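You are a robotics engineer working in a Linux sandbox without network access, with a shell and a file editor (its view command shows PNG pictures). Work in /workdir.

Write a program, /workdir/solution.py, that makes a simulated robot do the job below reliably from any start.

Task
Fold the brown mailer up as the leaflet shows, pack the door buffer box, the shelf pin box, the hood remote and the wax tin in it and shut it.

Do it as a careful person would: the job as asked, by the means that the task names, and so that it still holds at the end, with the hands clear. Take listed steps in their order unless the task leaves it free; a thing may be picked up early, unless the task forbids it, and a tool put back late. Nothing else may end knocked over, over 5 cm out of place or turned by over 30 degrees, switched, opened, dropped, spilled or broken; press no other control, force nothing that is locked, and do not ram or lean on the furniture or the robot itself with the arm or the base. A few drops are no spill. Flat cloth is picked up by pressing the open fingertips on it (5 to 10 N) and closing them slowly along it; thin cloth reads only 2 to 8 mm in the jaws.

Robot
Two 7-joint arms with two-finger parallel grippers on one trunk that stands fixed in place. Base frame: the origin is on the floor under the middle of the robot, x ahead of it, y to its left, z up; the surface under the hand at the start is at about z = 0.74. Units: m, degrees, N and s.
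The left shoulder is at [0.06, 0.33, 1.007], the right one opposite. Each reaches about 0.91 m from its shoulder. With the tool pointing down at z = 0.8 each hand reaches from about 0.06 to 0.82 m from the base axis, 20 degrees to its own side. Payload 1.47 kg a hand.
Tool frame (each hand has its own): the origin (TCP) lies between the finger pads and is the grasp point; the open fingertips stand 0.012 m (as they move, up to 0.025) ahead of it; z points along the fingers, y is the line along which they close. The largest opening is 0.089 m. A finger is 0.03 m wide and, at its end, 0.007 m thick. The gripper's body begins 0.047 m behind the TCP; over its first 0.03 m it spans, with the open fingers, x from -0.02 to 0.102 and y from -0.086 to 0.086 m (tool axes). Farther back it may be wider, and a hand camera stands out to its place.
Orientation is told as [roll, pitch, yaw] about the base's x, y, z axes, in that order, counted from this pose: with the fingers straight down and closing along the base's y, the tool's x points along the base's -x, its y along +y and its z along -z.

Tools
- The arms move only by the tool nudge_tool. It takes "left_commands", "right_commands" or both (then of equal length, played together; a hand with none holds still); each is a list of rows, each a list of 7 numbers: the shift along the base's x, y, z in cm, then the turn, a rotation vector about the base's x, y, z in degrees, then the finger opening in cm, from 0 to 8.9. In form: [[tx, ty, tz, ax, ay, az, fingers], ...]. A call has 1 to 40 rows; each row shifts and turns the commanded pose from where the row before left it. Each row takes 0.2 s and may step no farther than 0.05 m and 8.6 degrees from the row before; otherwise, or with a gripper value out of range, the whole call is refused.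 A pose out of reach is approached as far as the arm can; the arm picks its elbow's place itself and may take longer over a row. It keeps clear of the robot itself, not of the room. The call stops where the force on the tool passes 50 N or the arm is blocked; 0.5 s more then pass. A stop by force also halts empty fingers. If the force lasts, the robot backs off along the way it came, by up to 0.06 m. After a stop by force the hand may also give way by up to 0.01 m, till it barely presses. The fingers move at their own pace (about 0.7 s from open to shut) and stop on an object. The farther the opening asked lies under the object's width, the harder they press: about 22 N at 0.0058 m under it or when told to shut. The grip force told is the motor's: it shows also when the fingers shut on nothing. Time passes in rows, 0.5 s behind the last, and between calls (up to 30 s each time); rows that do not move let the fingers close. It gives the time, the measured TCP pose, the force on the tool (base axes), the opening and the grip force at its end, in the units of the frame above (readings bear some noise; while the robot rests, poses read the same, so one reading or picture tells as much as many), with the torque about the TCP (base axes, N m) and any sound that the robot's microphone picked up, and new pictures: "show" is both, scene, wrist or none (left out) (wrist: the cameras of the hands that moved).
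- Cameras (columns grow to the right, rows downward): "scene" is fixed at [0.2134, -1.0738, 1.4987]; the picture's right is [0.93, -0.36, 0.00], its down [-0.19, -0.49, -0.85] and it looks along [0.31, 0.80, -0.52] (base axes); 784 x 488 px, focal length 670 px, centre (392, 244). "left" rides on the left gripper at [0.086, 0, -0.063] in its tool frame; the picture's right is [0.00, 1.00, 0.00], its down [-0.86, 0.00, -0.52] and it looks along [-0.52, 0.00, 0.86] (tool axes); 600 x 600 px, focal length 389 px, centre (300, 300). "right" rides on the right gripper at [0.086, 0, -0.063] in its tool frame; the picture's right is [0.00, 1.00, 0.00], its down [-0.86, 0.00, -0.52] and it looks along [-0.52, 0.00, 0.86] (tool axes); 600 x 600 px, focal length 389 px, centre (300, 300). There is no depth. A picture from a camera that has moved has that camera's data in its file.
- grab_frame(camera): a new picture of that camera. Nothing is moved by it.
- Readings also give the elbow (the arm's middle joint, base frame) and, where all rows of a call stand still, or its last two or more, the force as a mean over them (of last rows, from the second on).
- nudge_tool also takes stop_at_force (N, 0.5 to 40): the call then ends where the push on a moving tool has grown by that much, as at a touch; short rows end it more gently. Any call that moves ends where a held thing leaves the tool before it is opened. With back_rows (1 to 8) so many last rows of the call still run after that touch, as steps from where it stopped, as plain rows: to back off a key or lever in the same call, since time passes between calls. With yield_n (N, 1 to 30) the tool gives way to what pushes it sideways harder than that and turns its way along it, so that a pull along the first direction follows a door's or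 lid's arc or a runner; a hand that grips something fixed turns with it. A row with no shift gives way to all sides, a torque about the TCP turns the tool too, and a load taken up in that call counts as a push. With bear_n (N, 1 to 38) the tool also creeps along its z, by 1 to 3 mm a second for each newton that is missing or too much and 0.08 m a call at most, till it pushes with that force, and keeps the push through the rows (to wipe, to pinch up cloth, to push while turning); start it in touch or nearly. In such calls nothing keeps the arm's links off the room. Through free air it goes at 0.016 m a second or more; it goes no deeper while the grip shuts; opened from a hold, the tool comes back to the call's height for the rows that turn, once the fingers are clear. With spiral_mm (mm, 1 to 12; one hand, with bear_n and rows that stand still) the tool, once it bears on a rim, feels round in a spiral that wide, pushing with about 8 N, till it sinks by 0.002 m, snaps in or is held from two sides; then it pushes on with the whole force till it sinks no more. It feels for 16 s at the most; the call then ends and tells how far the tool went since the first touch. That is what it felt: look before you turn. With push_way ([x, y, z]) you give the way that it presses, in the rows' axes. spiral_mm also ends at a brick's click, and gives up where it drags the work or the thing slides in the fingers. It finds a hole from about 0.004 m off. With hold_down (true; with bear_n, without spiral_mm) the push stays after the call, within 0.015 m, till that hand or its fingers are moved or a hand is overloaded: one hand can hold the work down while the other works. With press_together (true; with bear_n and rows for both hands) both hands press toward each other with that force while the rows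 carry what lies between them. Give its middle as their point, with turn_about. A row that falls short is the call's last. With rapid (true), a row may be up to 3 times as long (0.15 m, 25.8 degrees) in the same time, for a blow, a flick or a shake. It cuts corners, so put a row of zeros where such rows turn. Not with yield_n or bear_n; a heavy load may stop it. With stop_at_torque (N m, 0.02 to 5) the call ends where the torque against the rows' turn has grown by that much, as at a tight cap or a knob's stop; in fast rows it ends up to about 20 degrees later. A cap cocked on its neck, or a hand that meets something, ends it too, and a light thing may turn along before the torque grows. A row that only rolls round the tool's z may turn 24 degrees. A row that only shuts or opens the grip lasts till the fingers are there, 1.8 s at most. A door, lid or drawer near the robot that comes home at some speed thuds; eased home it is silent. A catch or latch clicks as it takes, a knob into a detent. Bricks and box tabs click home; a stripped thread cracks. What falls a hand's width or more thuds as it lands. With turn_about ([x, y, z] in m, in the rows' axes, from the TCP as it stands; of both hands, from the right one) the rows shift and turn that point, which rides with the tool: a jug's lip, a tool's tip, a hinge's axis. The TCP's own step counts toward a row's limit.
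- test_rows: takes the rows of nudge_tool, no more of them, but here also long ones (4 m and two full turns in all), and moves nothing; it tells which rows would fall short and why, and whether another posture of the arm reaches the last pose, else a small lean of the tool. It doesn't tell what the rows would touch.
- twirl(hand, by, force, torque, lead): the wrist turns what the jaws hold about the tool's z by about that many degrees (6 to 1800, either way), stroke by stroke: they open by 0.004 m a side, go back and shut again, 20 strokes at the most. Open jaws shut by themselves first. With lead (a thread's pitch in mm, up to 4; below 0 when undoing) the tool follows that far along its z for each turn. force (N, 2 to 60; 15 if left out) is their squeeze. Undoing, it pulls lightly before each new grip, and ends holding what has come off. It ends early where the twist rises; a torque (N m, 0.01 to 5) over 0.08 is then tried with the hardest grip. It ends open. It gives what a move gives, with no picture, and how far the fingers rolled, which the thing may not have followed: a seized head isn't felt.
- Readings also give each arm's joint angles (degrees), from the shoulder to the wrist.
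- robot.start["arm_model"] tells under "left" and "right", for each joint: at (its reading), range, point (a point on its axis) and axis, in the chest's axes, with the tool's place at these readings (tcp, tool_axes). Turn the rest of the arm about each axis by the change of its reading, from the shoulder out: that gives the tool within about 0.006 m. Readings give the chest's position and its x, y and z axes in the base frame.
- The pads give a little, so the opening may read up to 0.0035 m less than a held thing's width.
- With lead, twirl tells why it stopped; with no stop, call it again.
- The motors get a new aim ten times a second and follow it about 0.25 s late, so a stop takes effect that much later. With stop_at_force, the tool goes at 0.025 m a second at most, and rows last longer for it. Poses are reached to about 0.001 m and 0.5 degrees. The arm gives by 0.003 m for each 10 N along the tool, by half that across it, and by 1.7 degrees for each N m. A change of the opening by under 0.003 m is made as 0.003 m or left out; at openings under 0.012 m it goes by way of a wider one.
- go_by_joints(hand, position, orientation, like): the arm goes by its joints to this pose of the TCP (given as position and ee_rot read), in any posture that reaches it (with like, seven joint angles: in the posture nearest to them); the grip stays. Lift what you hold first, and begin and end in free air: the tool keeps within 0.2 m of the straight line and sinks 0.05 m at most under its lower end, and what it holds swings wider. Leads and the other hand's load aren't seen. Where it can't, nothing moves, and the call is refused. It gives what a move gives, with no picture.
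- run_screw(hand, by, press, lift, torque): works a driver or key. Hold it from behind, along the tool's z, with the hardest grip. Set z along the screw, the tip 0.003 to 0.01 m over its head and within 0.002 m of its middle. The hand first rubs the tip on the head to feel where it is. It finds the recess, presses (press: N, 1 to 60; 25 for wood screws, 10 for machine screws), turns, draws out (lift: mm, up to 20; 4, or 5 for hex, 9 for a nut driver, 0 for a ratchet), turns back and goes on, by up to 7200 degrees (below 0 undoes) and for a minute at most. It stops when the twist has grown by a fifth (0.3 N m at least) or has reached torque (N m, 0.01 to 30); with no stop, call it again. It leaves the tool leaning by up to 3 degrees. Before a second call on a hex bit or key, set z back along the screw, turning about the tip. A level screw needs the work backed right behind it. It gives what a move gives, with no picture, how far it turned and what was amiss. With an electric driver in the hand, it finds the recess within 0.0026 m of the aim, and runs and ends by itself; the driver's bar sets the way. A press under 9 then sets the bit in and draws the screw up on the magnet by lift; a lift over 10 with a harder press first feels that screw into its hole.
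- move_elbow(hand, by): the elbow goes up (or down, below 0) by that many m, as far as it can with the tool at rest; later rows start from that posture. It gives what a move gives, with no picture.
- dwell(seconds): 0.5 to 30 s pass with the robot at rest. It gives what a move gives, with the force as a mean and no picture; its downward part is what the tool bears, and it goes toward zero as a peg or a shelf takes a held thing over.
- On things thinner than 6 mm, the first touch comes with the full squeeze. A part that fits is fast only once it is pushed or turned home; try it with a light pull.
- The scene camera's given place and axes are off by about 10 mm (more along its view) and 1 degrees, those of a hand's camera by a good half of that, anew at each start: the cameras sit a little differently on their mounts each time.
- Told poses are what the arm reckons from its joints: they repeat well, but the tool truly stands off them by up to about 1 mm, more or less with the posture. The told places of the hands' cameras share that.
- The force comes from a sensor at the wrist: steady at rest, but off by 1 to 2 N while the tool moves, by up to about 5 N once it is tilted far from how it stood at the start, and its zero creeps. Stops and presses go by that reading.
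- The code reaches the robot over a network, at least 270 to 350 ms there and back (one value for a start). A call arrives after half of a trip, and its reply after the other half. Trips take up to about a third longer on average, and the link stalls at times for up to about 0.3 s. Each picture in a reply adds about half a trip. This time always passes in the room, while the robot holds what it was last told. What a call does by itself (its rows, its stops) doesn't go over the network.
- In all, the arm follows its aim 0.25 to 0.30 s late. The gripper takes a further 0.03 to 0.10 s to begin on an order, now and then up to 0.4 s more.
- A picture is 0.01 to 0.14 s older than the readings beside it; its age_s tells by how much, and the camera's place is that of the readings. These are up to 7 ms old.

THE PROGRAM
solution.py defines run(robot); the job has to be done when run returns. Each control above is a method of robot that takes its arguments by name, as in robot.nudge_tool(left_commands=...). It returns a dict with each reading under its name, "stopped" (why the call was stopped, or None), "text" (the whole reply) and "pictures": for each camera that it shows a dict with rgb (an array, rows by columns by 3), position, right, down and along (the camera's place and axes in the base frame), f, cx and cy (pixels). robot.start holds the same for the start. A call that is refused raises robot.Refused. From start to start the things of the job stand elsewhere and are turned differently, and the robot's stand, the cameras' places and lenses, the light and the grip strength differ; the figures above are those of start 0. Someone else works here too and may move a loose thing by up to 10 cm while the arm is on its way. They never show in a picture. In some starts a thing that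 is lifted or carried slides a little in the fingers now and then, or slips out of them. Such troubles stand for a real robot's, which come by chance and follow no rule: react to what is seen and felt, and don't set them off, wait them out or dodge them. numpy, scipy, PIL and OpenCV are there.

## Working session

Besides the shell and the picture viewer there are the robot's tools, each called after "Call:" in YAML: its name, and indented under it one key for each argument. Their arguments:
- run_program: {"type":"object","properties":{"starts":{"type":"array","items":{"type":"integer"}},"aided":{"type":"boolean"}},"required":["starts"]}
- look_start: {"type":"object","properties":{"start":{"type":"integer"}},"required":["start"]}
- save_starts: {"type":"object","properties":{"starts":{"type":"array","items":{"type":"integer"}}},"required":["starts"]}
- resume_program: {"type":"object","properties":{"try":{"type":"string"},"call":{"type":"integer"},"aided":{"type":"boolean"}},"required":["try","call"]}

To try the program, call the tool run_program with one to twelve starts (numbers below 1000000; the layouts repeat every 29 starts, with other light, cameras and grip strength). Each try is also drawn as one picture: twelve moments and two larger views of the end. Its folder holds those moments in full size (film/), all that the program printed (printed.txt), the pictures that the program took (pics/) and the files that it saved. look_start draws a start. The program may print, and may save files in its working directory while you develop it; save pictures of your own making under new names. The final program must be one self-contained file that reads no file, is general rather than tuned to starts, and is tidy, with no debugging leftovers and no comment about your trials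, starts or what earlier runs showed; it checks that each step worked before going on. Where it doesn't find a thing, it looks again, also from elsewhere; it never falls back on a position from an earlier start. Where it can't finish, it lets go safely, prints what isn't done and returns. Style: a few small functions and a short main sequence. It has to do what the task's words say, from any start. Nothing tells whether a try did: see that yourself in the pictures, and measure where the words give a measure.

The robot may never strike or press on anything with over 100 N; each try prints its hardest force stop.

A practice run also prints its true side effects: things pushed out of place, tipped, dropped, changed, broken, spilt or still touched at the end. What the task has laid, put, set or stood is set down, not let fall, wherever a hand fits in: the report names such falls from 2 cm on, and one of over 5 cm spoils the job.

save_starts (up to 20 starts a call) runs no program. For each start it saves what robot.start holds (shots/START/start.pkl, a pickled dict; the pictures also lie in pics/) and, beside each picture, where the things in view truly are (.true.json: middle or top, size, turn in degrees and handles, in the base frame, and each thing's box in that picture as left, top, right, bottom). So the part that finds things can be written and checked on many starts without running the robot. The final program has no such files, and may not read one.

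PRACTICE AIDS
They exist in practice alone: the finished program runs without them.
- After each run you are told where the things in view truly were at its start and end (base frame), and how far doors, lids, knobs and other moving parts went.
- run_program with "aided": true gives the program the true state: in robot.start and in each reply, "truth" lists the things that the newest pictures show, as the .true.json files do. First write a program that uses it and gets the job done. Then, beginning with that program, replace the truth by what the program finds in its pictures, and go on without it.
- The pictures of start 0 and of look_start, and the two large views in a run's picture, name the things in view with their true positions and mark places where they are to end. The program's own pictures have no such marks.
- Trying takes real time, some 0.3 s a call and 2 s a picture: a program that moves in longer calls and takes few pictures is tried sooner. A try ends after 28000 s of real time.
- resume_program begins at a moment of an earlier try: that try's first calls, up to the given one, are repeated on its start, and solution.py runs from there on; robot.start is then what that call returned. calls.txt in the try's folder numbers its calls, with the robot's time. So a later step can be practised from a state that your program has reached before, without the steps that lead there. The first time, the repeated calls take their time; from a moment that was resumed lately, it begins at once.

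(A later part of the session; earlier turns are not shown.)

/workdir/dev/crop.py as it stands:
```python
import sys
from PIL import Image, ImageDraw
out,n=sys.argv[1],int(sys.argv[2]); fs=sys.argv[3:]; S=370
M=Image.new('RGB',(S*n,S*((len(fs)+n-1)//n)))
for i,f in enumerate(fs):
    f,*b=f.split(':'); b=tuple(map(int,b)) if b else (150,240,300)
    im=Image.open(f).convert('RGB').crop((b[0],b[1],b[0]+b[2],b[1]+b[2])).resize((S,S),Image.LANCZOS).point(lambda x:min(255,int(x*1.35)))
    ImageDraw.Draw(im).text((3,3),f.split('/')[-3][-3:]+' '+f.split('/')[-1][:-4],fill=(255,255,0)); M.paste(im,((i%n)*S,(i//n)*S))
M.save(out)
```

```bash
cd /workdir; cat src/*.py | diff - solution.py && diff solution.py dev/final_v5.py && echo same; wc -l src/*.py; ls | head -30; ls -d *119* */119* 2>/dev/null
```

```text
same
  232 src/a_geo.py
  323 src/b_see.py
  166 src/c_bot.py
  142 src/d_scene.py
  261 src/e_things.py
  344 src/f_fold.py
  337 src/g_pack.py
 1805 total
dev
pics
runs
shots
solution.py
src
start0
runs/119_start762
runs/119_start763
runs/119_start764
runs/119_start765
runs/119_start766
runs/119_start767
runs/119_start768
runs/119_start769
runs/119_start770
runs/119_start771
runs/119_start772
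runs/119_start773
```

```bash
cd /workdir; cat dev/last.py; cat dev/seq.py; cat dev/mkscene.py; cat dev/mk2.sh; cat dev/log.py; cat dev/e.py; cat dev/x.py
```

```text
import glob,json,sys,subprocess
fs=[];ends=[]
for d in sorted(glob.glob(f'/workdir/runs/{sys.argv[1]}_start*')):
    c=[p for p in sorted(glob.glob(d+'/pics/*.json')) if '/000_' not in p and (j:=json.load(open(p)))['right'][1]>0.95 and 1.06<j['position'][2]<1.085]
    fs.append(c[-1][:-5]+'.png:150:0:300'); print(d[-3:],len(c),c[-1][-14:],len(glob.glob(d+'/pics/*.png')))
subprocess.run(['python3','dev/crop.py','/tmp/m.png','4',*fs])
import sys,json; sys.path.insert(0,'/workdir/dev'); from li import pics
import numpy as np
d='/workdir/runs/'+sys.argv[1]; P=pics(d); T={int(l.split()[0]):float(l.split()[1]) for l in open(d+'/calls.txt') if l[0].isdigit()}
print(' | '.join(f"{k} {T[k]:.0f}s {p.split('/')[-1][:5]} {(np.array(json.load(open(p[:-4]+'.json'))['position'])*1000-(0,0,740)).round().astype(int).tolist()}".replace(', ',',') for k,p in P.items() if int(sys.argv[2])<=T[k]<=int(sys.argv[3]) and 'left' in p or int(sys.argv[2])<=T[k]<=int(sys.argv[3]) and k-1 not in P))
# scene.pkl for an unaided run, from its survey pictures
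import sys; exec(open('/workdir/dev/off.py').read())
d='/workdir/runs/'+sys.argv[1]; cams={h:Camera() for h in BOTH}; views=[]
for p in [x for x in sorted(glob.glob(d+'/pics/*.png')) if '/000_' not in x][:6]:
    j=json.load(open(p[:-4]+'.json')); j['rgb']=np.array(Image.open(p).convert('RGB'))
    if 'focal' in j: j['f']=j['focal']
    views.append(View(j,cams[LEFT if 'left' in p[-10:] else RIGHT]))
m,seen=fit_mailer(views,search_mailer(views,{}),calibrate=True,reaches=(24,16,10,6,4,3,3))
things=[search_thing(n,views,DESK) for n in KINDS]; bare=bare_table(views); e=near_edge(bare)
table=bare|(distance_from(sum(DESK.footprint(x) for x in (m,*things)))<25)&(e.local(DESK.points)[...,0]>0)
pickle.dump(dict(cams={h:(c.error,c.gain) for h,c in cams.items()},edge=(e.x,e.yaw),table=np.packbits(table)),open(d+'/scene.pkl','wb')); print(m.frame,seen,e)
#!/bin/bash
cd /workdir; cat src/*.py "$@" > solution.py; python3 -c "import ast;ast.parse(open('solution.py').read())"


# ======== dev layer
import pickle, time, traceback
np.set_printoptions(precision=1, suppress=True, linewidth=200)
Frame.__repr__ = lambda s: f'F({s.x:.1f},{s.y:.1f},{s.yaw:.1f})'
TR = {}; TRUTHS={}
import builtins
LOG=open('log.txt','w')
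def print(*a,**k): builtins.print(*a,**{**k,'file':LOG},flush=True)
def resumed(bot,run):
    d=pickle.load(open(f'/workdir/runs/{run}/scene.pkl','rb')); sc=Scene.__new__(Scene); sc.bot=bot
    for h in BOTH: bot.cameras[h].error,bot.cameras[h].gain=d['cams'][h]
    sc.edge=Frame(d['edge'][0],0,d['edge'][1]); sh=DESK.points.shape[:2]; sc.table=np.unpackbits(d['table'])[:sh[0]*sh[1]].reshape(sh)>0
    sc.right_end=sc.edge.local(DESK.points[sc.table])[:,1].min()
    for c in ('scene','left','right'): bot.robot.grab_frame(camera=c)
    F,A=truth_mailer(); sc.mailer=Mailer(F,{k:v for k,v in A.items() if abs(v)>2}); sc.goal=work_place(sc); sc.things={}
    for n in KINDS:
        t=TR.get(n)
        if t: c=np.array(t['centre'])*1000; sc.things[n]=Thing(n,Frame(c[0],c[1],t['yaw']+90*(n in('hood remote','shelf pin box'))),3*(abs(F.local(c))[:2]<(59,95)).all())
    sc.shut=False; SC.append(sc); report(0,sc); return sc
def guarded(f):
    try: f()
    except Exception as e: print('FAILED',repr(e),[f'{f.name}:{f.lineno}' for f in traceback.extract_tb(e.__traceback__) if f.name not in ('g','<lambda>','until')]); builtins.print('FAILED')
def short(k): return (''.join(w[0] for w in k[0].split())+k[0][1]*(k[0] in('top','wing'))+'RxL'[k[1]+1]) if isinstance(k,tuple) else k[0]
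def tkey(n):
    w=n.split(); s={'left':1,'right':-1}.get(w[0])
    if s is None: return w[0]
    return ({'front':'front ear','back':'back ear','outer':'outer','inner':'inner','wall':'top','lid':'wing'}[w[1]],s)
def truth_mailer():
    T=TR
    if 'brown mailer' not in T: return None
    m=T['brown mailer']; F=Frame(m['centre'][0]*1000,m['centre'][1]*1000,wrap(m['yaw']+90))
    if 'left outer wall' in T and 'right outer wall' in T:
        d=np.array(T['left outer wall']['pivot'])-np.array(T['right outer wall']['pivot']); F=Frame(F.x,F.y,wrap(azimuth_of(d)-90))
    a={tkey(k):t['now'] for k,t in T.items() if 'now' in t}
    for k,t in T.items():
        if k.endswith(' ear') and k.split()[1] not in a:
            ax=np.array(t['axis']); ax=ax*np.sign(ax[2]+1e-9); a[k.split()[1]]=np.degrees(np.arctan2(ax[2],(F.axes.T@ax)[0]*(1 if 'back' in k else -1))) if ax[2]>.1 else 0
    return F,a
def within(n):
    import inspect
    return any(f.function==n for f in inspect.stack(0)[:9])
class Spy:
    def __init__(s,r): s.r=r; s.start=r.start; s.Refused=r.Refused; s.n=0
    def __getattr__(s,k):
        def call(**kw):
            rep=getattr(s.r,k)(**kw); s.n+=1
            if k=='grab_frame' and rep.get('truth'):
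                tr=rep['truth']; tr=tr['things'] if isinstance(tr,dict) else tr
                TR.update({t['name'].replace('brown mailer ',''):t for t in tr})
                TRUTHS[s.n]=(kw['camera'],tr,list(rep['pictures'][kw['camera']]['position'])); pickle.dump(TRUTHS,open('truths.pkl','wb'))
            for l in rep['text'].split('\n'):
                if k!='grab_frame' and not within('let_up') and l and not l.startswith(('t:','left_','right_','chest','pictures')) and 'joints allow' not in l and 'changed by as much' not in l and not ('stop_at_force' in kw and 'grown' in l) and not l.startswith(QUIET): print(f'  >{s.n}',l[:150])
            if k!='grab_frame': trace(s.n,k,kw,rep)
            return rep
        return call
TRACE=open('trace.txt','w'); SC=[]
def trace(n,k,kw,rep):
    import inspect
    F=SC[0].frame if SC else BASE; b=Bot.__new__(Bot); b.reply=rep
    names=[f.function for f in inspect.stack(0)[2:9] if f.function not in ('move','move_both','shift','g','<lambda>','until','do_job','f','with_room','guarded','run','<module>')][:2]
    o=f'{n} t{rep["t"]:.0f} '+'<'.join(names)+' '+(rep['stopped'] or '')[:12]
    for h in BOTH:
        mv=NAME[h]+'_commands' in kw or kw.get('hand')==NAME[h]
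        if mv or np.linalg.norm(b.force(h))>2: o+=f" |{NAME[h][0].upper() if mv else NAME[h][0]} {F.local(b.tip(h))} F{F.axes.T@b.force(h)} w{b.pose(h).width:.0f}"+(f" q{b.read(h,'joint angles').round().astype(int)}" if mv else '')
    tr=rep.get('truth')
    if tr:
        tr=tr['things'] if isinstance(tr,dict) else tr; keepTR=dict(TR); TR.clear(); TR.update({t['name'].replace('brown mailer ',''):t for t in tr})
        t=truth_mailer(); TR.clear(); TR.update(keepTR)
        if t: o+=f' T{F.local(t[0].origin)[:2]} {wrap(t[0].yaw-F.yaw):.1f} '+' '.join(f'{short(k)}={v:.0f}' for k,v in t[1].items() if abs(v)>2)
    TRACE.write(' '.join(o.split()).replace('[ ','[').replace(' ]',']')+'\n'); TRACE.flush()
QUIET=('hardest press','stops so far')
NOISE='let_up'
def hook(owner,name,after=None,before=None):
    f=getattr(owner,name) if owner else globals()[name]
    def g(*a,**k):
        if before: before(*a)
        r=f(*a,**k)
        if after: after(r,*a)
        return r
    setattr(owner,name,g) if owner else globals().__setitem__(name,g)
def report(seen,sc,*a):
    t=truth_mailer(); f=sc.frame
    if t:
        F,A=t; o=f'err{vec(f.x-F.x,f.y-F.y,wrap(f.yaw-F.yaw))} '+' '.join(f"{short(k)}={v:.0f}/{A.get(k,-99):.0f}" for k,v in sc.folds.items() if abs(v)>.5 or abs(A.get(k,0))>2)
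    else: o=' '.join(f"{short(k)}={v:.0f}" for k,v in sc.folds.items() if abs(v)>.5)
    print(f'#{sc.bot.robot.n} {f} {seen or 0:.2f} {o}')
def keep(sc):
    pickle.dump(dict(cams={h:(c.error,c.gain) for h,c in sc.bot.cameras.items()},edge=(sc.edge.x,sc.edge.yaw),table=np.packbits(sc.table)),open('scene.pkl','wb'))
hook(Scene,'check',report,lambda *a:[TR.pop(k) for k in list(TR) if k not in KINDS])
hook(Scene,'__init__',lambda r,sc,b:(SC.append(sc),report(0,sc),print('edge',sc.edge),keep(sc)))
def thing_seen(r,name,views,chart,*a):
    t=TR.get(name)
    if r is None: print('  not seen',name,t and t['centre'])
    elif t:
        e=vec(r.frame.x-t['centre'][0]*1000,r.frame.y-t['centre'][1]*1000,wrap(2*(r.frame.yaw-t['yaw']-90*(name in('hood remote','shelf pin box'))))/2*(name!='wax tin'))
        if abs(e).max()>3.5: print('  thing off',name,r.frame,e,len(views))
hook(None,'search_thing',thing_seen)
def is_short(r,b,h):
    if r and not within('let_up'): print(f'  SHORT {b.robot.n}',NAME[h],b.pose(h).at-b.aim[h].at,turn_of(b.pose(h).axes@b.aim[h].axes.T),b.force(h),b.read(h,'joint angles').round())
hook(Bot,'fell_short',is_short)
hook(None,'free_spot',lambda r,sc,h,t,z:print(f'#{sc.bot.robot.n} aside',t.name,t.frame,r[:2]))
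def rep(bot,F,tag='',hands=BOTH,q=False):
    print(f'  {bot.robot.n}',tag,*[f"|{NAME[h][0]} {F.local(bot.tip(h))} F{F.axes.T@bot.force(h)} w{bot.pose(h).width:.0f}"+(f" q{bot.read(h,'joint angles').round().astype(int)}" if q else '') for h in hands])
for _n in ('drag','fold_front','lift_back','fold_back','fold_ears','fold_side','stand_lid_up','carry_in','put_right','pull_out','fold_wing','crease_tuck','shut_lid','lead_lid_down','press_lid'):
    hook(None,_n,None,lambda b,sc,*a,_n=_n:print(f'== {b.robot.n} {_n}',*[x for x in a if not isinstance(x,Thing)],f't={b.reply.get("t",0):.0f}'))
hook(None,'pry',lambda r,b,*a:r or print('  pry failed',b.robot.n))
hook(None,'fit_mailer',lambda r,v,m,l=(),*a:list(l)==['front','back'] and len(v)==1 and print('  walls',*['%.0f/%.0f'%(r[0].folds[k],truth_mailer()[1].get(k,-99)) for k in l],SC[0].frame.local(r[0].frame.origin)[:2]))
hook(None,'iron_top',lambda r,b,*a:r or print('  iron failed'))
hook(None,'roll_in',lambda r,b,*a:print('  roll_in',r))
hook(None,'lower',lambda r,b,*a:abs(r)>2.5 and print('  lowered',round(r,1)))
def box_seen(r,b,sc,h,name,*a):
    r=sc.things[name]; t=TR.get(name); print('  in box',name,r.floor,sc.frame.local(r.frame.origin)[:2],t and (sc.frame.local(np.array(t['centre'])*1000),t['yaw'],t['tilt']))
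hook(None,'find_packed',box_seen)
def boxed(sc):
    sc.mailer.folds.update({'front':90,'back':90,**{(n,s):89 for n in ('front ear','back ear','outer','top','inner') for s in BOTH}}); return sc
def do_job(bot,scene):
    for what,done,action,tries in the_steps(bot,scene): until(done,action,what,tries)
hook(None,'draw_apart',None,lambda b,sc,h,t:print(f'== {b.robot.n} draw_apart',t.name,t.frame))

PL=[]
def mailer_fit(r,v,m,l=(),*a):
    if within('place') and not l:
        p=r[0].frame.world([-WALLS,WALLS]); PL.append((p,r[1]))
        if len(PL)%2==0: print(f'  hold {SC[0].bot.robot.n} d={abs(PL[-1][0]-PL[-2][0]).max():.1f} s={PL[-2][1]:.2f}/{PL[-1][1]:.2f}',*[SC[0].frame.local(SC[0].bot.tip(h)) for h in SC[0].bot.bearing])
hook(None,'fit_mailer',mailer_fit)
def looked_in(r,b,sc,h):
    o=[]
    for th in sc.packed:
        t=TR.get(th.name); p=sc.frame.local(th.frame.origin)[:2]
        e=t and vec(th.frame.x-t['centre'][0]*1000,th.frame.y-t['centre'][1]*1000,wrap(2*(th.frame.yaw-t['yaw']-90*(th.name in('hood remote','shelf pin box'))))/2*(th.name!='wax tin'))
        o.append(f"{th.name[0]}{p} y{wrap(2*(th.frame.yaw-sc.frame.yaw))/2*(not th.round):.0f} e{e}")
    print('  look_in',b.robot.n,*o,astray(sc))
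hook(None,'look_in',looked_in)
hook(Bot,'let_up',None,lambda b,hs,z:within('press_lid') and rep(b,SC[0].frame,'pressed',[LEFT]))
def run(robot):
    bot=Bot(Spy(robot))
    def f():
        do_job(bot,Scene(bot)); builtins.print('DONE')
    guarded(f)
def run(robot):
    bot=Bot(Spy(robot)); frame=Frame(491.4,-61.4,-0.5); s=RIGHT; SC.append(type('S',(),{'frame':frame})); bot.bearing={LEFT:28}
    bot.aim[s]=Pose(frame.world((-15,-255,130)),frame.axes@attitude(180),0) if 0 else bot.aim[s].opened(0)
    def say(t,ok): builtins.print(t,ok,bot.robot.n,bot.reply['t'],frame.local(bot.tip(s)),bot.read(s,'joint angles'),bot.force(LEFT),re.findall('.*out of reach.*',bot.reply['text']))
    say('start',0); first = wing_pose(frame, s, 0, 14)
    say('in',bot.move(s, first.shifted(frame.axes @ (-60, s * 90, 30)), first.shifted(frame.axes @ (5, s * 70, 15)), first))
    say('out',bot.move(s, first.shifted(frame.axes @ (5, s * 70, 15)), first.shifted(frame.axes @ (-60, s * 130, 150))))
    a=bot.aim[s]; say('far',bot.move(s,a.shifted((0,-900,0)),a)); say('back',bot.move(s,a))
```

```bash
cd /workdir; cat src/e_things.py; cat src/c_bot.py
```

```text
# ---------------------------------------------------------------- handling the things

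LANE = 280  # this far beside the mailer's middle a hand can turn without meeting the standing lid


def reach_of(h, point):
    return np.linalg.norm((point - shoulder(h))[..., :2], axis=-1)


def side_of(scene, thing):
    return LEFT if thing.frame.y > scene.frame.world(MIDDLE)[1] else RIGHT


def grasp_of(h, thing, height=4):
    """The pose that takes the thing: across its width, or leaning back from it where it lies far off."""
    at = thing.frame.origin
    away, lean = azimuth_of(at - shoulder(h)), ramp(reach_of(h, at), [FAR, 700, 820, 860], [0, 10, 26, 34])
    if thing.round:
        camera, width = away if lean else h * 90, thing.width
    elif lean:
        quarters = round((away - thing.frame.yaw) / 90)
        camera, width = thing.frame.yaw + 90 * quarters, (thing.width, thing.length)[quarters % 2]
        lean /= np.sqrt(cos(camera - away))
    else:
        camera, width = -h * (-135 + (-h * thing.frame.yaw + 135) % 180), thing.width
    return BASE.pose(vec(*at[:2], thing.floor + height + 13 * sin(lean)), attitude(camera, lean, camera + 180), width)


def lane(scene, h, pose, height):
    """The pose moved out beside the mailer, where the hand passes the standing lid."""
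    u, v, _ = scene.frame.local(pose.at)
    if scene.folds['back'] > 45:
        v = h * max(h * v, LANE)
    return pose._replace(at=scene.frame.world((u, v, height)))


def crowded(scene, thing):
    """Whether the thing lies too near the box or its lid for the hand to take it."""
    u, v, _ = scene.frame.local(thing.frame.origin)
    return scene.folds['back'] > 45 and (np.hypot(u - 59, max(abs(v) - 141, 0)) < 108 or abs(u) < 90 and abs(v) < 185)


def hemmed_in(scene, h, thing):
    """Whether another thing lies where a finger has to come down."""
    _, axes, width = grasp_of(h, thing)
    fingers = thing.frame.origin + [axes @ (x, s * (width / 2 + 18), 0) for x in (-9, 9) for s in BOTH]
    return any((abs(other.frame.local(fingers)[:, :2]) < vec(other.length, other.width) / 2 + 8).all(1).any()
               for other in scene.things.values() if other is not thing)


def hover_over(bot, scene, h, name):
    """Go over the thing and look at it, till it is seen where it was expected. Tells whether it was."""
    for height in (140, 70, 70, 70):
        before = scene.things[name]
        if crowded(scene, before):
            break
        hover = grasp_of(h, before).opened(OPEN).shifted(height * UP)
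        bot.travel({h: [lane(scene, h, hover, 170), hover] if height > 70 else [hover]})
        thing = search_thing(name, [bot.view(h)], around(before.frame, 180, 3))
        if thing is None:
            break
        scene.things[name] = thing
        if height == 70 and np.linalg.norm(thing.frame.origin - before.frame.origin) < 15:
            return True
    return False


def leave(bot, scene, h):
    """Take the empty hand up from a thing on the table and back beside the mailer."""
    risen = bot.aim[h].at_height(170)
    bot.travel({h: [risen, lane(scene, h, risen, 170)]})


def on_top(thing, axes, shift=0):
    """The shut fingertips on the thing's top, or this far from there."""
    top = BASE.local(thing.frame.origin) + (thing.floor + KINDS[thing.name].height + 4) * UP
    return BASE.pose(top + shift, axes)


def slide(bot, h, top, *way):
    """Bear lightly on a thing's top at the first pose and slide it through the others."""
    over = top.shifted(45 * UP - 60 * top.axes[:, 2])
    bot.move(h, over.at_height(bot.aim[h].at[2] - TABLE), over)
    if bot.move(h, top.shifted(45 * UP), top.shifted(8 * UP), stop_at_force=3):
        bot.touch(h, top)
    height = bot.pose(h).at[2] - top.at[2]
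    if height < 25:
        bot.move(h, *4 * [bot.aim[h]], *[pose.shifted(height * UP) for pose in way],
                 step=6, turn=3, bear_n=4, push_way=[0, 0, -1])
    bot.let_up([h], 45)
    bot.shift(h, -70 * bot.aim[h].axes[:, 2])


def pull_out(bot, scene, h, thing):
    """Draw a thing away from the box, but not off the table, the hand leaning clear of the wall and the wing."""
    frame = scene.frame
    u, v, _ = frame.local(thing.frame.origin)
    top = on_top(thing, frame.axes @ attitude(h * 90, 25, h * (105 if u < 59 else 70)))
    room = scene.edge.local(thing.frame.origin)[1] - scene.right_end - 45
    park(bot, frame, {h: h * 90}, 190, 0)
    slide(bot, h, top, top.shifted(frame.axes @ (0, max(h * (LANE - 15) - v, -room), 0)))


def draw_apart(bot, scene, h, thing):
    """Slide a thing away from a neighbour that leaves the fingers no room."""
    spot, top = free_spot(scene, h, thing, work_zone(scene.frame, scene.goal)), on_top(thing, grasp_of(h, thing).axes)
    slide(bot, h, top, top.shifted(spot - thing.frame.origin))


def close_on(bot, h, grasp):
    """Come down round a thing and grip it. Tells whether the fingers hold something of its width."""
    wide = grasp.opened(min(grasp.width + 24, OPEN))
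    bot.travel({h: [wide.shifted(28 * UP)]})
    if bot.move(h, wide, step=5, stop_at_force=8) and abs(bot.grip(h, grasp.width - 7) - grasp.width + 1) < 3.5:
        return True
    bot.grip(h, wide.width)
    return False


def pick(bot, scene, name, height=4):
    """Close a hand on the thing. Gives that hand and the thing as it lay."""
    for _ in range(6):
        h = side_of(scene, scene.things[name])
        if crowded(scene, scene.things[name]):
            pull_out(bot, scene, h, scene.things[name])
        elif hover_over(bot, scene, h, name):
            thing = scene.things[name]
            if hemmed_in(scene, h, thing):
                draw_apart(bot, scene, h, thing)
            elif close_on(bot, h, grasp_of(h, thing, height)):
                return h, thing
        leave(bot, scene, h)
        scene.search(name)
    raise Failed(f'the {name} could not be taken')


def holds(bot, h):
    return bot.pose(h).width > bot.aim[h].width + 2


def lower(bot, h, pose):
    """Lower what the hand holds till it stands. Tells how high above the pose that was."""
    bot.move(h, pose.shifted(-5 * UP), step=4, stop_at_force=3)
    return bot.pose(h).at[2] - pose.at[2]


def room_for(thing, blocked):
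    """For each cell of DESK, how far the thing would lie from the blocked cells if it were there."""
    stamp = around(BASE, 48, DESK.step).footprint(Thing(thing.name, Frame(0, 0, thing.frame.yaw)))
    return distance_from(cv2.dilate(np.uint8(blocked), stamp))


def free_spot(scene, h, thing, zone):
    """The nearest place on the hand's side where the thing is out of the way and easy to take."""
    others = sum(DESK.footprint(other) for other in scene.things.values() if other.name != thing.name)
    room = np.min([room_for(thing, zone) - 11, room_for(thing, ~scene.table), room_for(thing, others) - 12,
                   FAR - 10 - reach_of(h, DESK.points), h * scene.goal.local(DESK.points)[..., 1]], 0)
    if room.max() <= 0:
        raise Failed(f'there is no room for the {thing.name}')
    way = np.linalg.norm(DESK.points - thing.frame.origin, axis=2)
    cost = np.where(room > 0, way - 30 * np.minimum(room, 19), np.inf)
    return DESK.points[np.unravel_index(cost.argmin(), cost.shape)]


def put_aside(bot, scene, h, thing, zone):
    """Carry the thing that the hand has closed on to a free spot."""
    name, spot = thing.name, free_spot(scene, h, thing, zone)
    goal = bot.aim[h].shifted(spot - thing.frame.origin)
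    if bot.move(h, bot.aim[h].shifted(24 * UP), goal.shifted(24 * UP), goal.shifted(8 * UP), step=25) and holds(bot, h):
        lower(bot, h, goal)
    bot.grip(h, min(goal.width + 27, OPEN))
    bot.shift(h, 40 * UP)
    scene.things[name] = Thing(name, Frame(*(spot + bot.aim[h].at - goal.at)[:2], thing.frame.yaw))
    found = hover_over(bot, scene, h, name)
    leave(bot, scene, h)
    if not found:
        scene.search(name)


def in_the_way(scene, zone):
    """The names of the things that lie in the zone or too far off."""
    return [name for name, thing in scene.things.items() if not thing.floor and (
        distance_from(zone)[DESK.footprint(thing) > 0].min() < 7
        or reach_of(side_of(scene, thing), thing.frame.origin) > FAR)]


def clear_away(bot, scene, goal):
    zone = work_zone(scene.frame, goal)
    until(lambda: not in_the_way(scene, zone),
          lambda: put_aside(bot, scene, *pick(bot, scene, in_the_way(scene, zone)[0]), zone), 'making room', 10)


# ---------------------------------------------------------------- bringing the blank to the table's edge

CREEP = 1.2  # fingertips that drag the card go this much farther than it does


def work_place(scene):
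    """Where the blank is folded: square to the table, its front wall over the edge and its lid in reach."""
    edge = scene.edge
    u = np.clip(510 - edge.x, 52, 95)
    v = np.clip(edge.local(scene.frame.origin)[1], max(scene.right_end + LANE + 65, -60), 50)
    return Frame(*edge.world((u, min(v, ramp(edge.x + u, [490, 510, 540], [50, 0, -100])), 0))[:2], edge.yaw)


def stroke(frame, goal, share=1.0):
    """Where the blank is after this share of one stroke toward the goal."""
    yaw = frame.yaw + share * np.clip(wrap(goal.yaw - frame.yaw), -50, 50)
    middle = (1 - share) * frame.world(MIDDLE) + share * goal.world(MIDDLE)
    return Frame(*(middle - rot(UP, yaw) @ MIDDLE)[:2], yaw)


def work_zone(frame, goal):
    """The cells of DESK that the blank sweeps on its way, and those that the hands need round it."""
    u, v, _ = np.moveaxis(goal.local(DESK.points), 2, 0)
    zone = (abs(u) < 35) & (abs(v) < 320) | (abs(u - 255) < 60) & (abs(v + 130) < 40)
    zone |= np.hypot(u - 59, np.maximum(abs(v) - 141, 0)) < 85
    for _ in range(4):
        for share in np.linspace(0, 1, 20):
            zone |= DESK.footprint(Mailer(stroke(frame, goal, share))) > 0
        frame = stroke(frame, goal)
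    return zone


def in_place(scene):
    u, v, _ = scene.goal.local(scene.frame.origin)
    return -8 < u < 6 and abs(v) < 10 and abs(wrap(scene.frame.yaw - scene.goal.yaw)) < 2.5


def drag_points(scene):
    """For each hand the middle of a small flap that stays on the table, in reach and well to its side."""
    frames = [stroke(scene.frame, scene.goal, share) for share in (0, CREEP / 2, CREEP)]
    spots = [vec(u, s * v, 0) for u, v in ((-90, 120), (0, 130), (0, 198), (90, 120), (185, 112)) for s in BOTH]

    def margin(pair):
        left, right = (np.array([frame.world(spot) for frame in frames]) for spot in pair)
        return min(*(left - right)[:, 1] / 2 - 80, *scene.edge.local(np.r_[left, right])[:, 0],
                   *730 - reach_of(LEFT, left), *730 - reach_of(RIGHT, right))

    return dict(zip(BOTH, max(permutations(spots, 2), key=margin)))


def drag(bot, scene):
    """Slide the blank under two fingertips by one stroke."""
    clear_away(bot, scene, scene.goal)
    points = drag_points(scene)

    def pose(h, share, z=0):
        point = stroke(scene.frame, scene.goal, share).world(points[h])
        return BASE.pose(BASE.local(point) + (z + 7) * UP, attitude(h * 90, 15, h * 100))

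    bot.travel({h: [pose(h, 0).at_height(bot.aim[h].at[2] - TABLE), pose(h, 0, 20)] for h in BOTH})
    heights = {h: bot.touch(h, pose(h, 0)) for h in BOTH}
    count = int(max(np.linalg.norm(pose(h, CREEP).at - pose(h, 0).at) for h in BOTH) / 7) + 2
    shares = [0, 0, 0, 0, *np.linspace(0, CREEP, min(count, 35))]
    bot.move_both({h: [pose(h, k, heights[h]) for k in shares] for h in BOTH}, bear_n=9)
    bot.let_up(BOTH, 60)
    scene.mailer = Mailer(stroke(scene.frame, scene.goal))
    scene.check()


# ---------------------------------------------------------------- the robot

def shoulder(h):
    return vec(60, 330 * h, 1007)


def outward(h, point):
    return level(azimuth_of(point - shoulder(h)))


def fill_in(poses, step, turn):
    """The poses after the first, with more between them where they lie too far apart for a row."""
    path = []
    for a, b in zip(poses, poses[1:]):
        twist = turn_of(b.axes @ a.axes.T)
        count = max(1, int(np.ceil(max(np.linalg.norm(b.at - a.at) / step, np.linalg.norm(twist) / turn) - 1e-6)))
        path += [Pose(a.at + (b.at - a.at) * k, Rotation.from_rotvec(twist * k, degrees=True).as_matrix() @ a.axes,
                      a.width + (b.width - a.width) * k) for k in np.arange(1, count + 1) / count]
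    return path


def row(a, b):
    return np.r_[(b.at - a.at) / 10, turn_of(b.axes @ a.axes.T), np.clip(b.width, 0, OPEN) / 10].tolist()


def swing(h, start, goal):
    """The way between two poses on which the wrist rolls the way round that it can."""
    rolls, leans = (np.array(part) for part in zip(*[(roll_of(h, p.axes), lean_of(p.axes)) for p in (start, goal)]))
    return [Pose(start.at + (goal.at - start.at) * k, leaning(-h * (rolls @ (1 - k, k)), (1 - k, k) @ leans),
                 goal.width) for k in np.linspace(0, 1, int(np.ptp(rolls) / 90) + 2)[1:]]


class Bot:
    """The robot in mm, with the pose that each hand was last told."""

    def __init__(self, robot):
        self.robot, self.reply = robot, robot.start
        self.cameras = {h: Camera() for h in BOTH}
        self.aim = {h: self.pose(h) for h in BOTH}
        self.bearing = {}  # the force of a hand that holds the work down
        self.clicks = 0

    def read(self, h, name):
        return np.array(self.reply[f'{NAME[h]}_{name}'])

    def pose(self, h):
        axes = Rotation.from_euler('xyz', self.read(h, 'ee_rot'), degrees=True).as_matrix() @ TOOL_DOWN
        return Pose(self.read(h, 'position') * 1000, axes, min(float(self.read(h, 'width')) * 1000, OPEN))

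    def force(self, h):
        return self.read(h, 'contact_force')

    def tip(self, h):
        at, axes, width = self.pose(h)
        return at + axes[:, 2] * tip_length(width)

    def aim_here(self, h):
        self.aim[h] = self.pose(h).opened(self.aim[h].width)

    def fell_short(self, h):
        pose, aim = self.pose(h), self.aim[h]
        return (np.linalg.norm(pose.at - aim.at) > 5 + np.linalg.norm(self.force(h))
                or np.linalg.norm(turn_of(pose.axes @ aim.axes.T)) > 4)

    def move_both(self, ways, step=35, turn=7, retries=2, **options):
        """Lead each hand through its poses. Tells whether they got to the end.
        A joint at its limit ends a call early, but the arm mostly finds a way on from there."""
        paths = {h: fill_in([self.aim[h], *way], step, turn) for h, way in ways.items()}
        count = max(map(len, paths.values()))
        self.bearing = {h: force for h, force in self.bearing.items() if h not in ways}
        for first in range(0, count, 40):
            rows = {}
            for h, path in paths.items():
                poses = [self.aim[h]] + [path[min(i, len(path) - 1)] for i in range(first, min(first + 40, count))]
                rows[NAME[h] + '_commands'], self.aim[h] = list(map(row, poses, poses[1:])), poses[-1]
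            self.reply = self.robot.nudge_tool(**rows, **options)
            self.clicks += 'click' in self.reply['text']
            short = [h for h in paths if self.reply['stopped'] or 'bear_n' not in options and self.fell_short(h)]
            for h in paths if 'bear_n' in options else short:
                self.aim_here(h)
            if short:
                cut = re.search(r'out of reach.*?row (\d+)', self.reply['text'])
                self.bear_again()
                if not (cut and retries):
                    return False
                rest = {h: path[min(first + int(cut[1]), len(path)) - 1:] for h, path in paths.items()}
                return self.move_both(rest, step, turn, retries - 1, **options)
        return True

    def move(self, h, *way, **options):
        return self.move_both({h: way}, **options)

    def shift(self, h, by, **options):
        return self.move(h, self.aim[h].shifted(by), **options)

    def grip(self, h, width):
        self.move(h, self.aim[h].opened(width))
        return self.pose(h).width

    def travel(self, stops):
        """Take each hand through free air by way of its stops. Tells whether they got there."""
        ways = {h: [pose for a, b in zip([self.aim[h], *way], way) for pose in swing(h, a, b)]
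                for h, way in stops.items()}
        arrived = self.move_both(ways, turn=8.4)
        for h in stops:
            if np.linalg.norm(self.pose(h).at - self.aim[h].at) > 1.8:  # the robot has dropped a part of some move
                self.aim_here(h)
        return arrived

    def jump(self, h, pose):
        """Go to the pose by the joints, with the elbow high and well away from the other arm."""
        angles = Rotation.from_matrix(pose.axes @ TOOL_DOWN).as_euler('xyz', degrees=True)
        like = [5, -10, 0, 110, 0, 75, 10 - roll_of(h, pose.axes)]
        try:
            self.reply = self.robot.go_by_joints(hand=NAME[h], position=(pose.at / 1000).tolist(),
                                                 orientation=angles.tolist(), like=like)
            self.aim_here(h)
        except self.robot.Refused:
            self.travel({h: [pose]})

    def view(self, h):
        return View(self.robot.grab_frame(camera=NAME[h])['pictures'][NAME[h]], self.cameras[h])

    def touch(self, h, pose):
        """Lower the hand past the pose till it touches. Tells how high above the pose that was."""
        self.move(h, pose.shifted(6 * UP))
        self.move(h, pose.shifted(-8 * UP), step=1.5, stop_at_force=2.5)
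        return self.pose(h).at[2] - pose.at[2]

    def bear(self, h, force):
        """Press down and keep pressing, making up for the way the arm gives outward."""
        give = 0.33 * force * outward(h, self.aim[h].at)
        self.move(h, *[self.aim[h].shifted(-k * give) for k in (0, 0.2, 0.5, 0.75, 0.9, 1, 1, 1, 1, 1)],
                  bear_n=force, hold_down=True, push_way=[0, 0, -1])
        self.bearing[h] = force

    def bear_again(self):
        """A hard stop of one hand makes the other give up its hold."""
        for h, force in list(self.bearing.items()):
            if self.force(h)[2] < force / 2:
                self.aim_here(h)
                self.bear(h, force)

    def hold(self, h, pose, force):
        self.touch(h, pose)
        self.bear(h, force)

    def let_up(self, hands, height):
        """Ease off what the hands press on, and lift them."""
        goals, ways = {h: self.pose(h).opened(self.aim[h].width).shifted(height * UP) for h in hands}, {}
        for h in hands:
            ease = max(self.force(h)[2], 0) * (0.33 * outward(h, self.aim[h].at) + UP / 1.5)
            ways[h] = [self.aim[h].shifted(k * ease) for k in (0.25, 0.5, 0.75, 1, 1)]
        self.move_both(ways)
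        for _ in range(3):
            for h in hands:
                self.aim_here(h)
            if self.move_both({h: [goal] for h, goal in goals.items()}, step=12):
                return


def pressed(h, pose, depth):
    """The aim that presses down at the pose, making up for the way the arm gives outward."""
    return pose.shifted(-depth * (UP + 0.45 * outward(h, pose.at)))
```

```bash
cd /workdir; sed -i 's/    fs.append(c\[-1\]/    if not c: continue\n    fs.append(c[-1]/' dev/last.py; python3 dev/last.py 119; ls runs/119_start772 runs/119_start772/film; cat runs/119_start772/printed.txt; cut -c1-170 runs/119_start772/calls.txt | head -130
```

```text
762 5 /517_left.json 92
763 5 /489_left.json 80
764 5 /491_left.json 85
765 5 /507_left.json 89
766 5 /535_left.json 90
767 5 /506_left.json 84
768 5 /526_left.json 93
769 5 /522_left.json 93
770 5 /520_left.json 85
771 6 /543_left.json 100
773 5 /504_left.json 88
runs/119_start772:
calls.txt
film
film.png
pics
printed.txt
solution.py

runs/119_start772/film:
00_0s.png
01_15s.png
02_50s.png
03_86s.png
04_98s.png
05_109s.png
06_156s.png
07_175s.png
08_219s.png
09_264s.png
10_338s.png
11_375s.png
Stopped: the door buffer box could not be taken. Not done: bringing the blank to the edge, folding the front wall, lifting the lid, folding the back wall, folding the right ears, folding the left ears, rolling the right wall in, standing the lid upright, rolling the left wall in, packing the hood remote, packing the door buffer box, packing the shelf pin box, packing the wax tin, shutting the lid, pressing the lid home
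1 1.0 s nudge_tool
2 3.3 s go_by_joints
3 4.4 s nudge_tool
4 6.6 s go_by_joints
5 8.7 s nudge_tool
6 9.0 s grab_frame
7 9.7 s grab_frame
8 15.0 s nudge_tool
9 15.4 s grab_frame
10 16.0 s grab_frame
11 19.8 s nudge_tool
12 20.1 s grab_frame
13 20.7 s grab_frame
14 42.9 s nudge_tool
15 43.3 s grab_frame
16 46.5 s nudge_tool
17 47.0 s grab_frame
18 50.3 s nudge_tool
19 52.4 s nudge_tool
20 53.9 s nudge_tool
21 55.2 s nudge_tool
22 57.5 s nudge_tool
23 58.8 s nudge_tool
24 59.9 s nudge_tool
25 61.0 s nudge_tool
26 61.3 s grab_frame
27 61.9 s grab_frame
28 86.5 s nudge_tool
29 86.8 s grab_frame
30 87.5 s grab_frame
31 92.0 s nudge_tool
32 93.2 s nudge_tool
33 94.3 s nudge_tool
34 94.7 s grab_frame
35 98.1 s nudge_tool
36 98.5 s grab_frame
37 102.1 s nudge_tool
38 103.4 s nudge_tool
39 104.6 s nudge_tool
40 106.1 s nudge_tool
41 107.7 s nudge_tool
42 109.0 s nudge_tool
43 110.1 s nudge_tool
44 112.1 s nudge_tool
45 113.3 s nudge_tool
46 114.5 s nudge_tool
47 115.6 s nudge_tool
48 116.0 s grab_frame
49 116.5 s grab_frame
50 144.9 s nudge_tool
51 145.3 s grab_frame
52 145.9 s grab_frame
53 149.8 s nudge_tool
54 150.9 s nudge_tool
55 152.1 s nudge_tool
56 152.4 s grab_frame
57 156.4 s nudge_tool
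58 157.7 s nudge_tool
59 158.8 s nudge_tool
60 159.2 s grab_frame
61 163.2 s nudge_tool
62 164.4 s nudge_tool
63 165.4 s nudge_tool
64 167.1 s nudge_tool
65 168.4 s nudge_tool
66 169.4 s nudge_tool
67 170.5 s nudge_tool
68 172.6 s nudge_tool
69 173.8 s nudge_tool
70 175.1 s nudge_tool
71 176.2 s nudge_tool
72 176.5 s grab_frame
73 177.1 s grab_frame
74 205.6 s nudge_tool
75 206.0 s grab_frame
76 206.6 s grab_frame
77 211.1 s nudge_tool
78 213.0 s nudge_tool
79 214.6 s nudge_tool
80 215.0 s grab_frame
81 218.9 s nudge_tool
82 219.3 s grab_frame
83 222.1 s nudge_tool
84 223.6 s nudge_tool
85 224.8 s nudge_tool
86 226.3 s nudge_tool
87 227.6 s nudge_tool
88 229.3 s nudge_tool
89 230.4 s nudge_tool
90 232.3 s nudge_tool
91 233.5 s nudge_tool
92 234.7 s nudge_tool
93 236.1 s nudge_tool
94 236.5 s grab_frame
95 237.0 s grab_frame
96 264.3 s nudge_tool
97 264.7 s grab_frame
98 265.2 s grab_frame
99 269.0 s nudge_tool
100 270.1 s nudge_tool
101 271.3 s nudge_tool
102 271.6 s grab_frame
103 275.0 s nudge_tool
104 276.2 s nudge_tool
105 277.3 s nudge_tool
106 277.6 s grab_frame
107 280.7 s nudge_tool
108 281.9 s nudge_tool
109 283.0 s nudge_tool
110 284.5 s nudge_tool
111 285.8 s nudge_tool
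112 287.5 s nudge_tool
113 288.6 s nudge_tool
114 290.7 s nudge_tool
115 291.8 s nudge_tool
116 292.9 s nudge_tool
117 294.0 s nudge_tool
118 294.4 s grab_frame
119 295.0 s grab_frame
120 320.5 s nudge_tool
121 320.9 s grab_frame
122 321.4 s grab_frame
123 325.6 s nudge_tool
124 326.7 s nudge_tool
125 328.0 s nudge_tool
126 328.4 s grab_frame
127 332.0 s nudge_tool
128 332.4 s grab_frame
129 335.3 s nudge_tool
130 336.7 s nudge_tool
```

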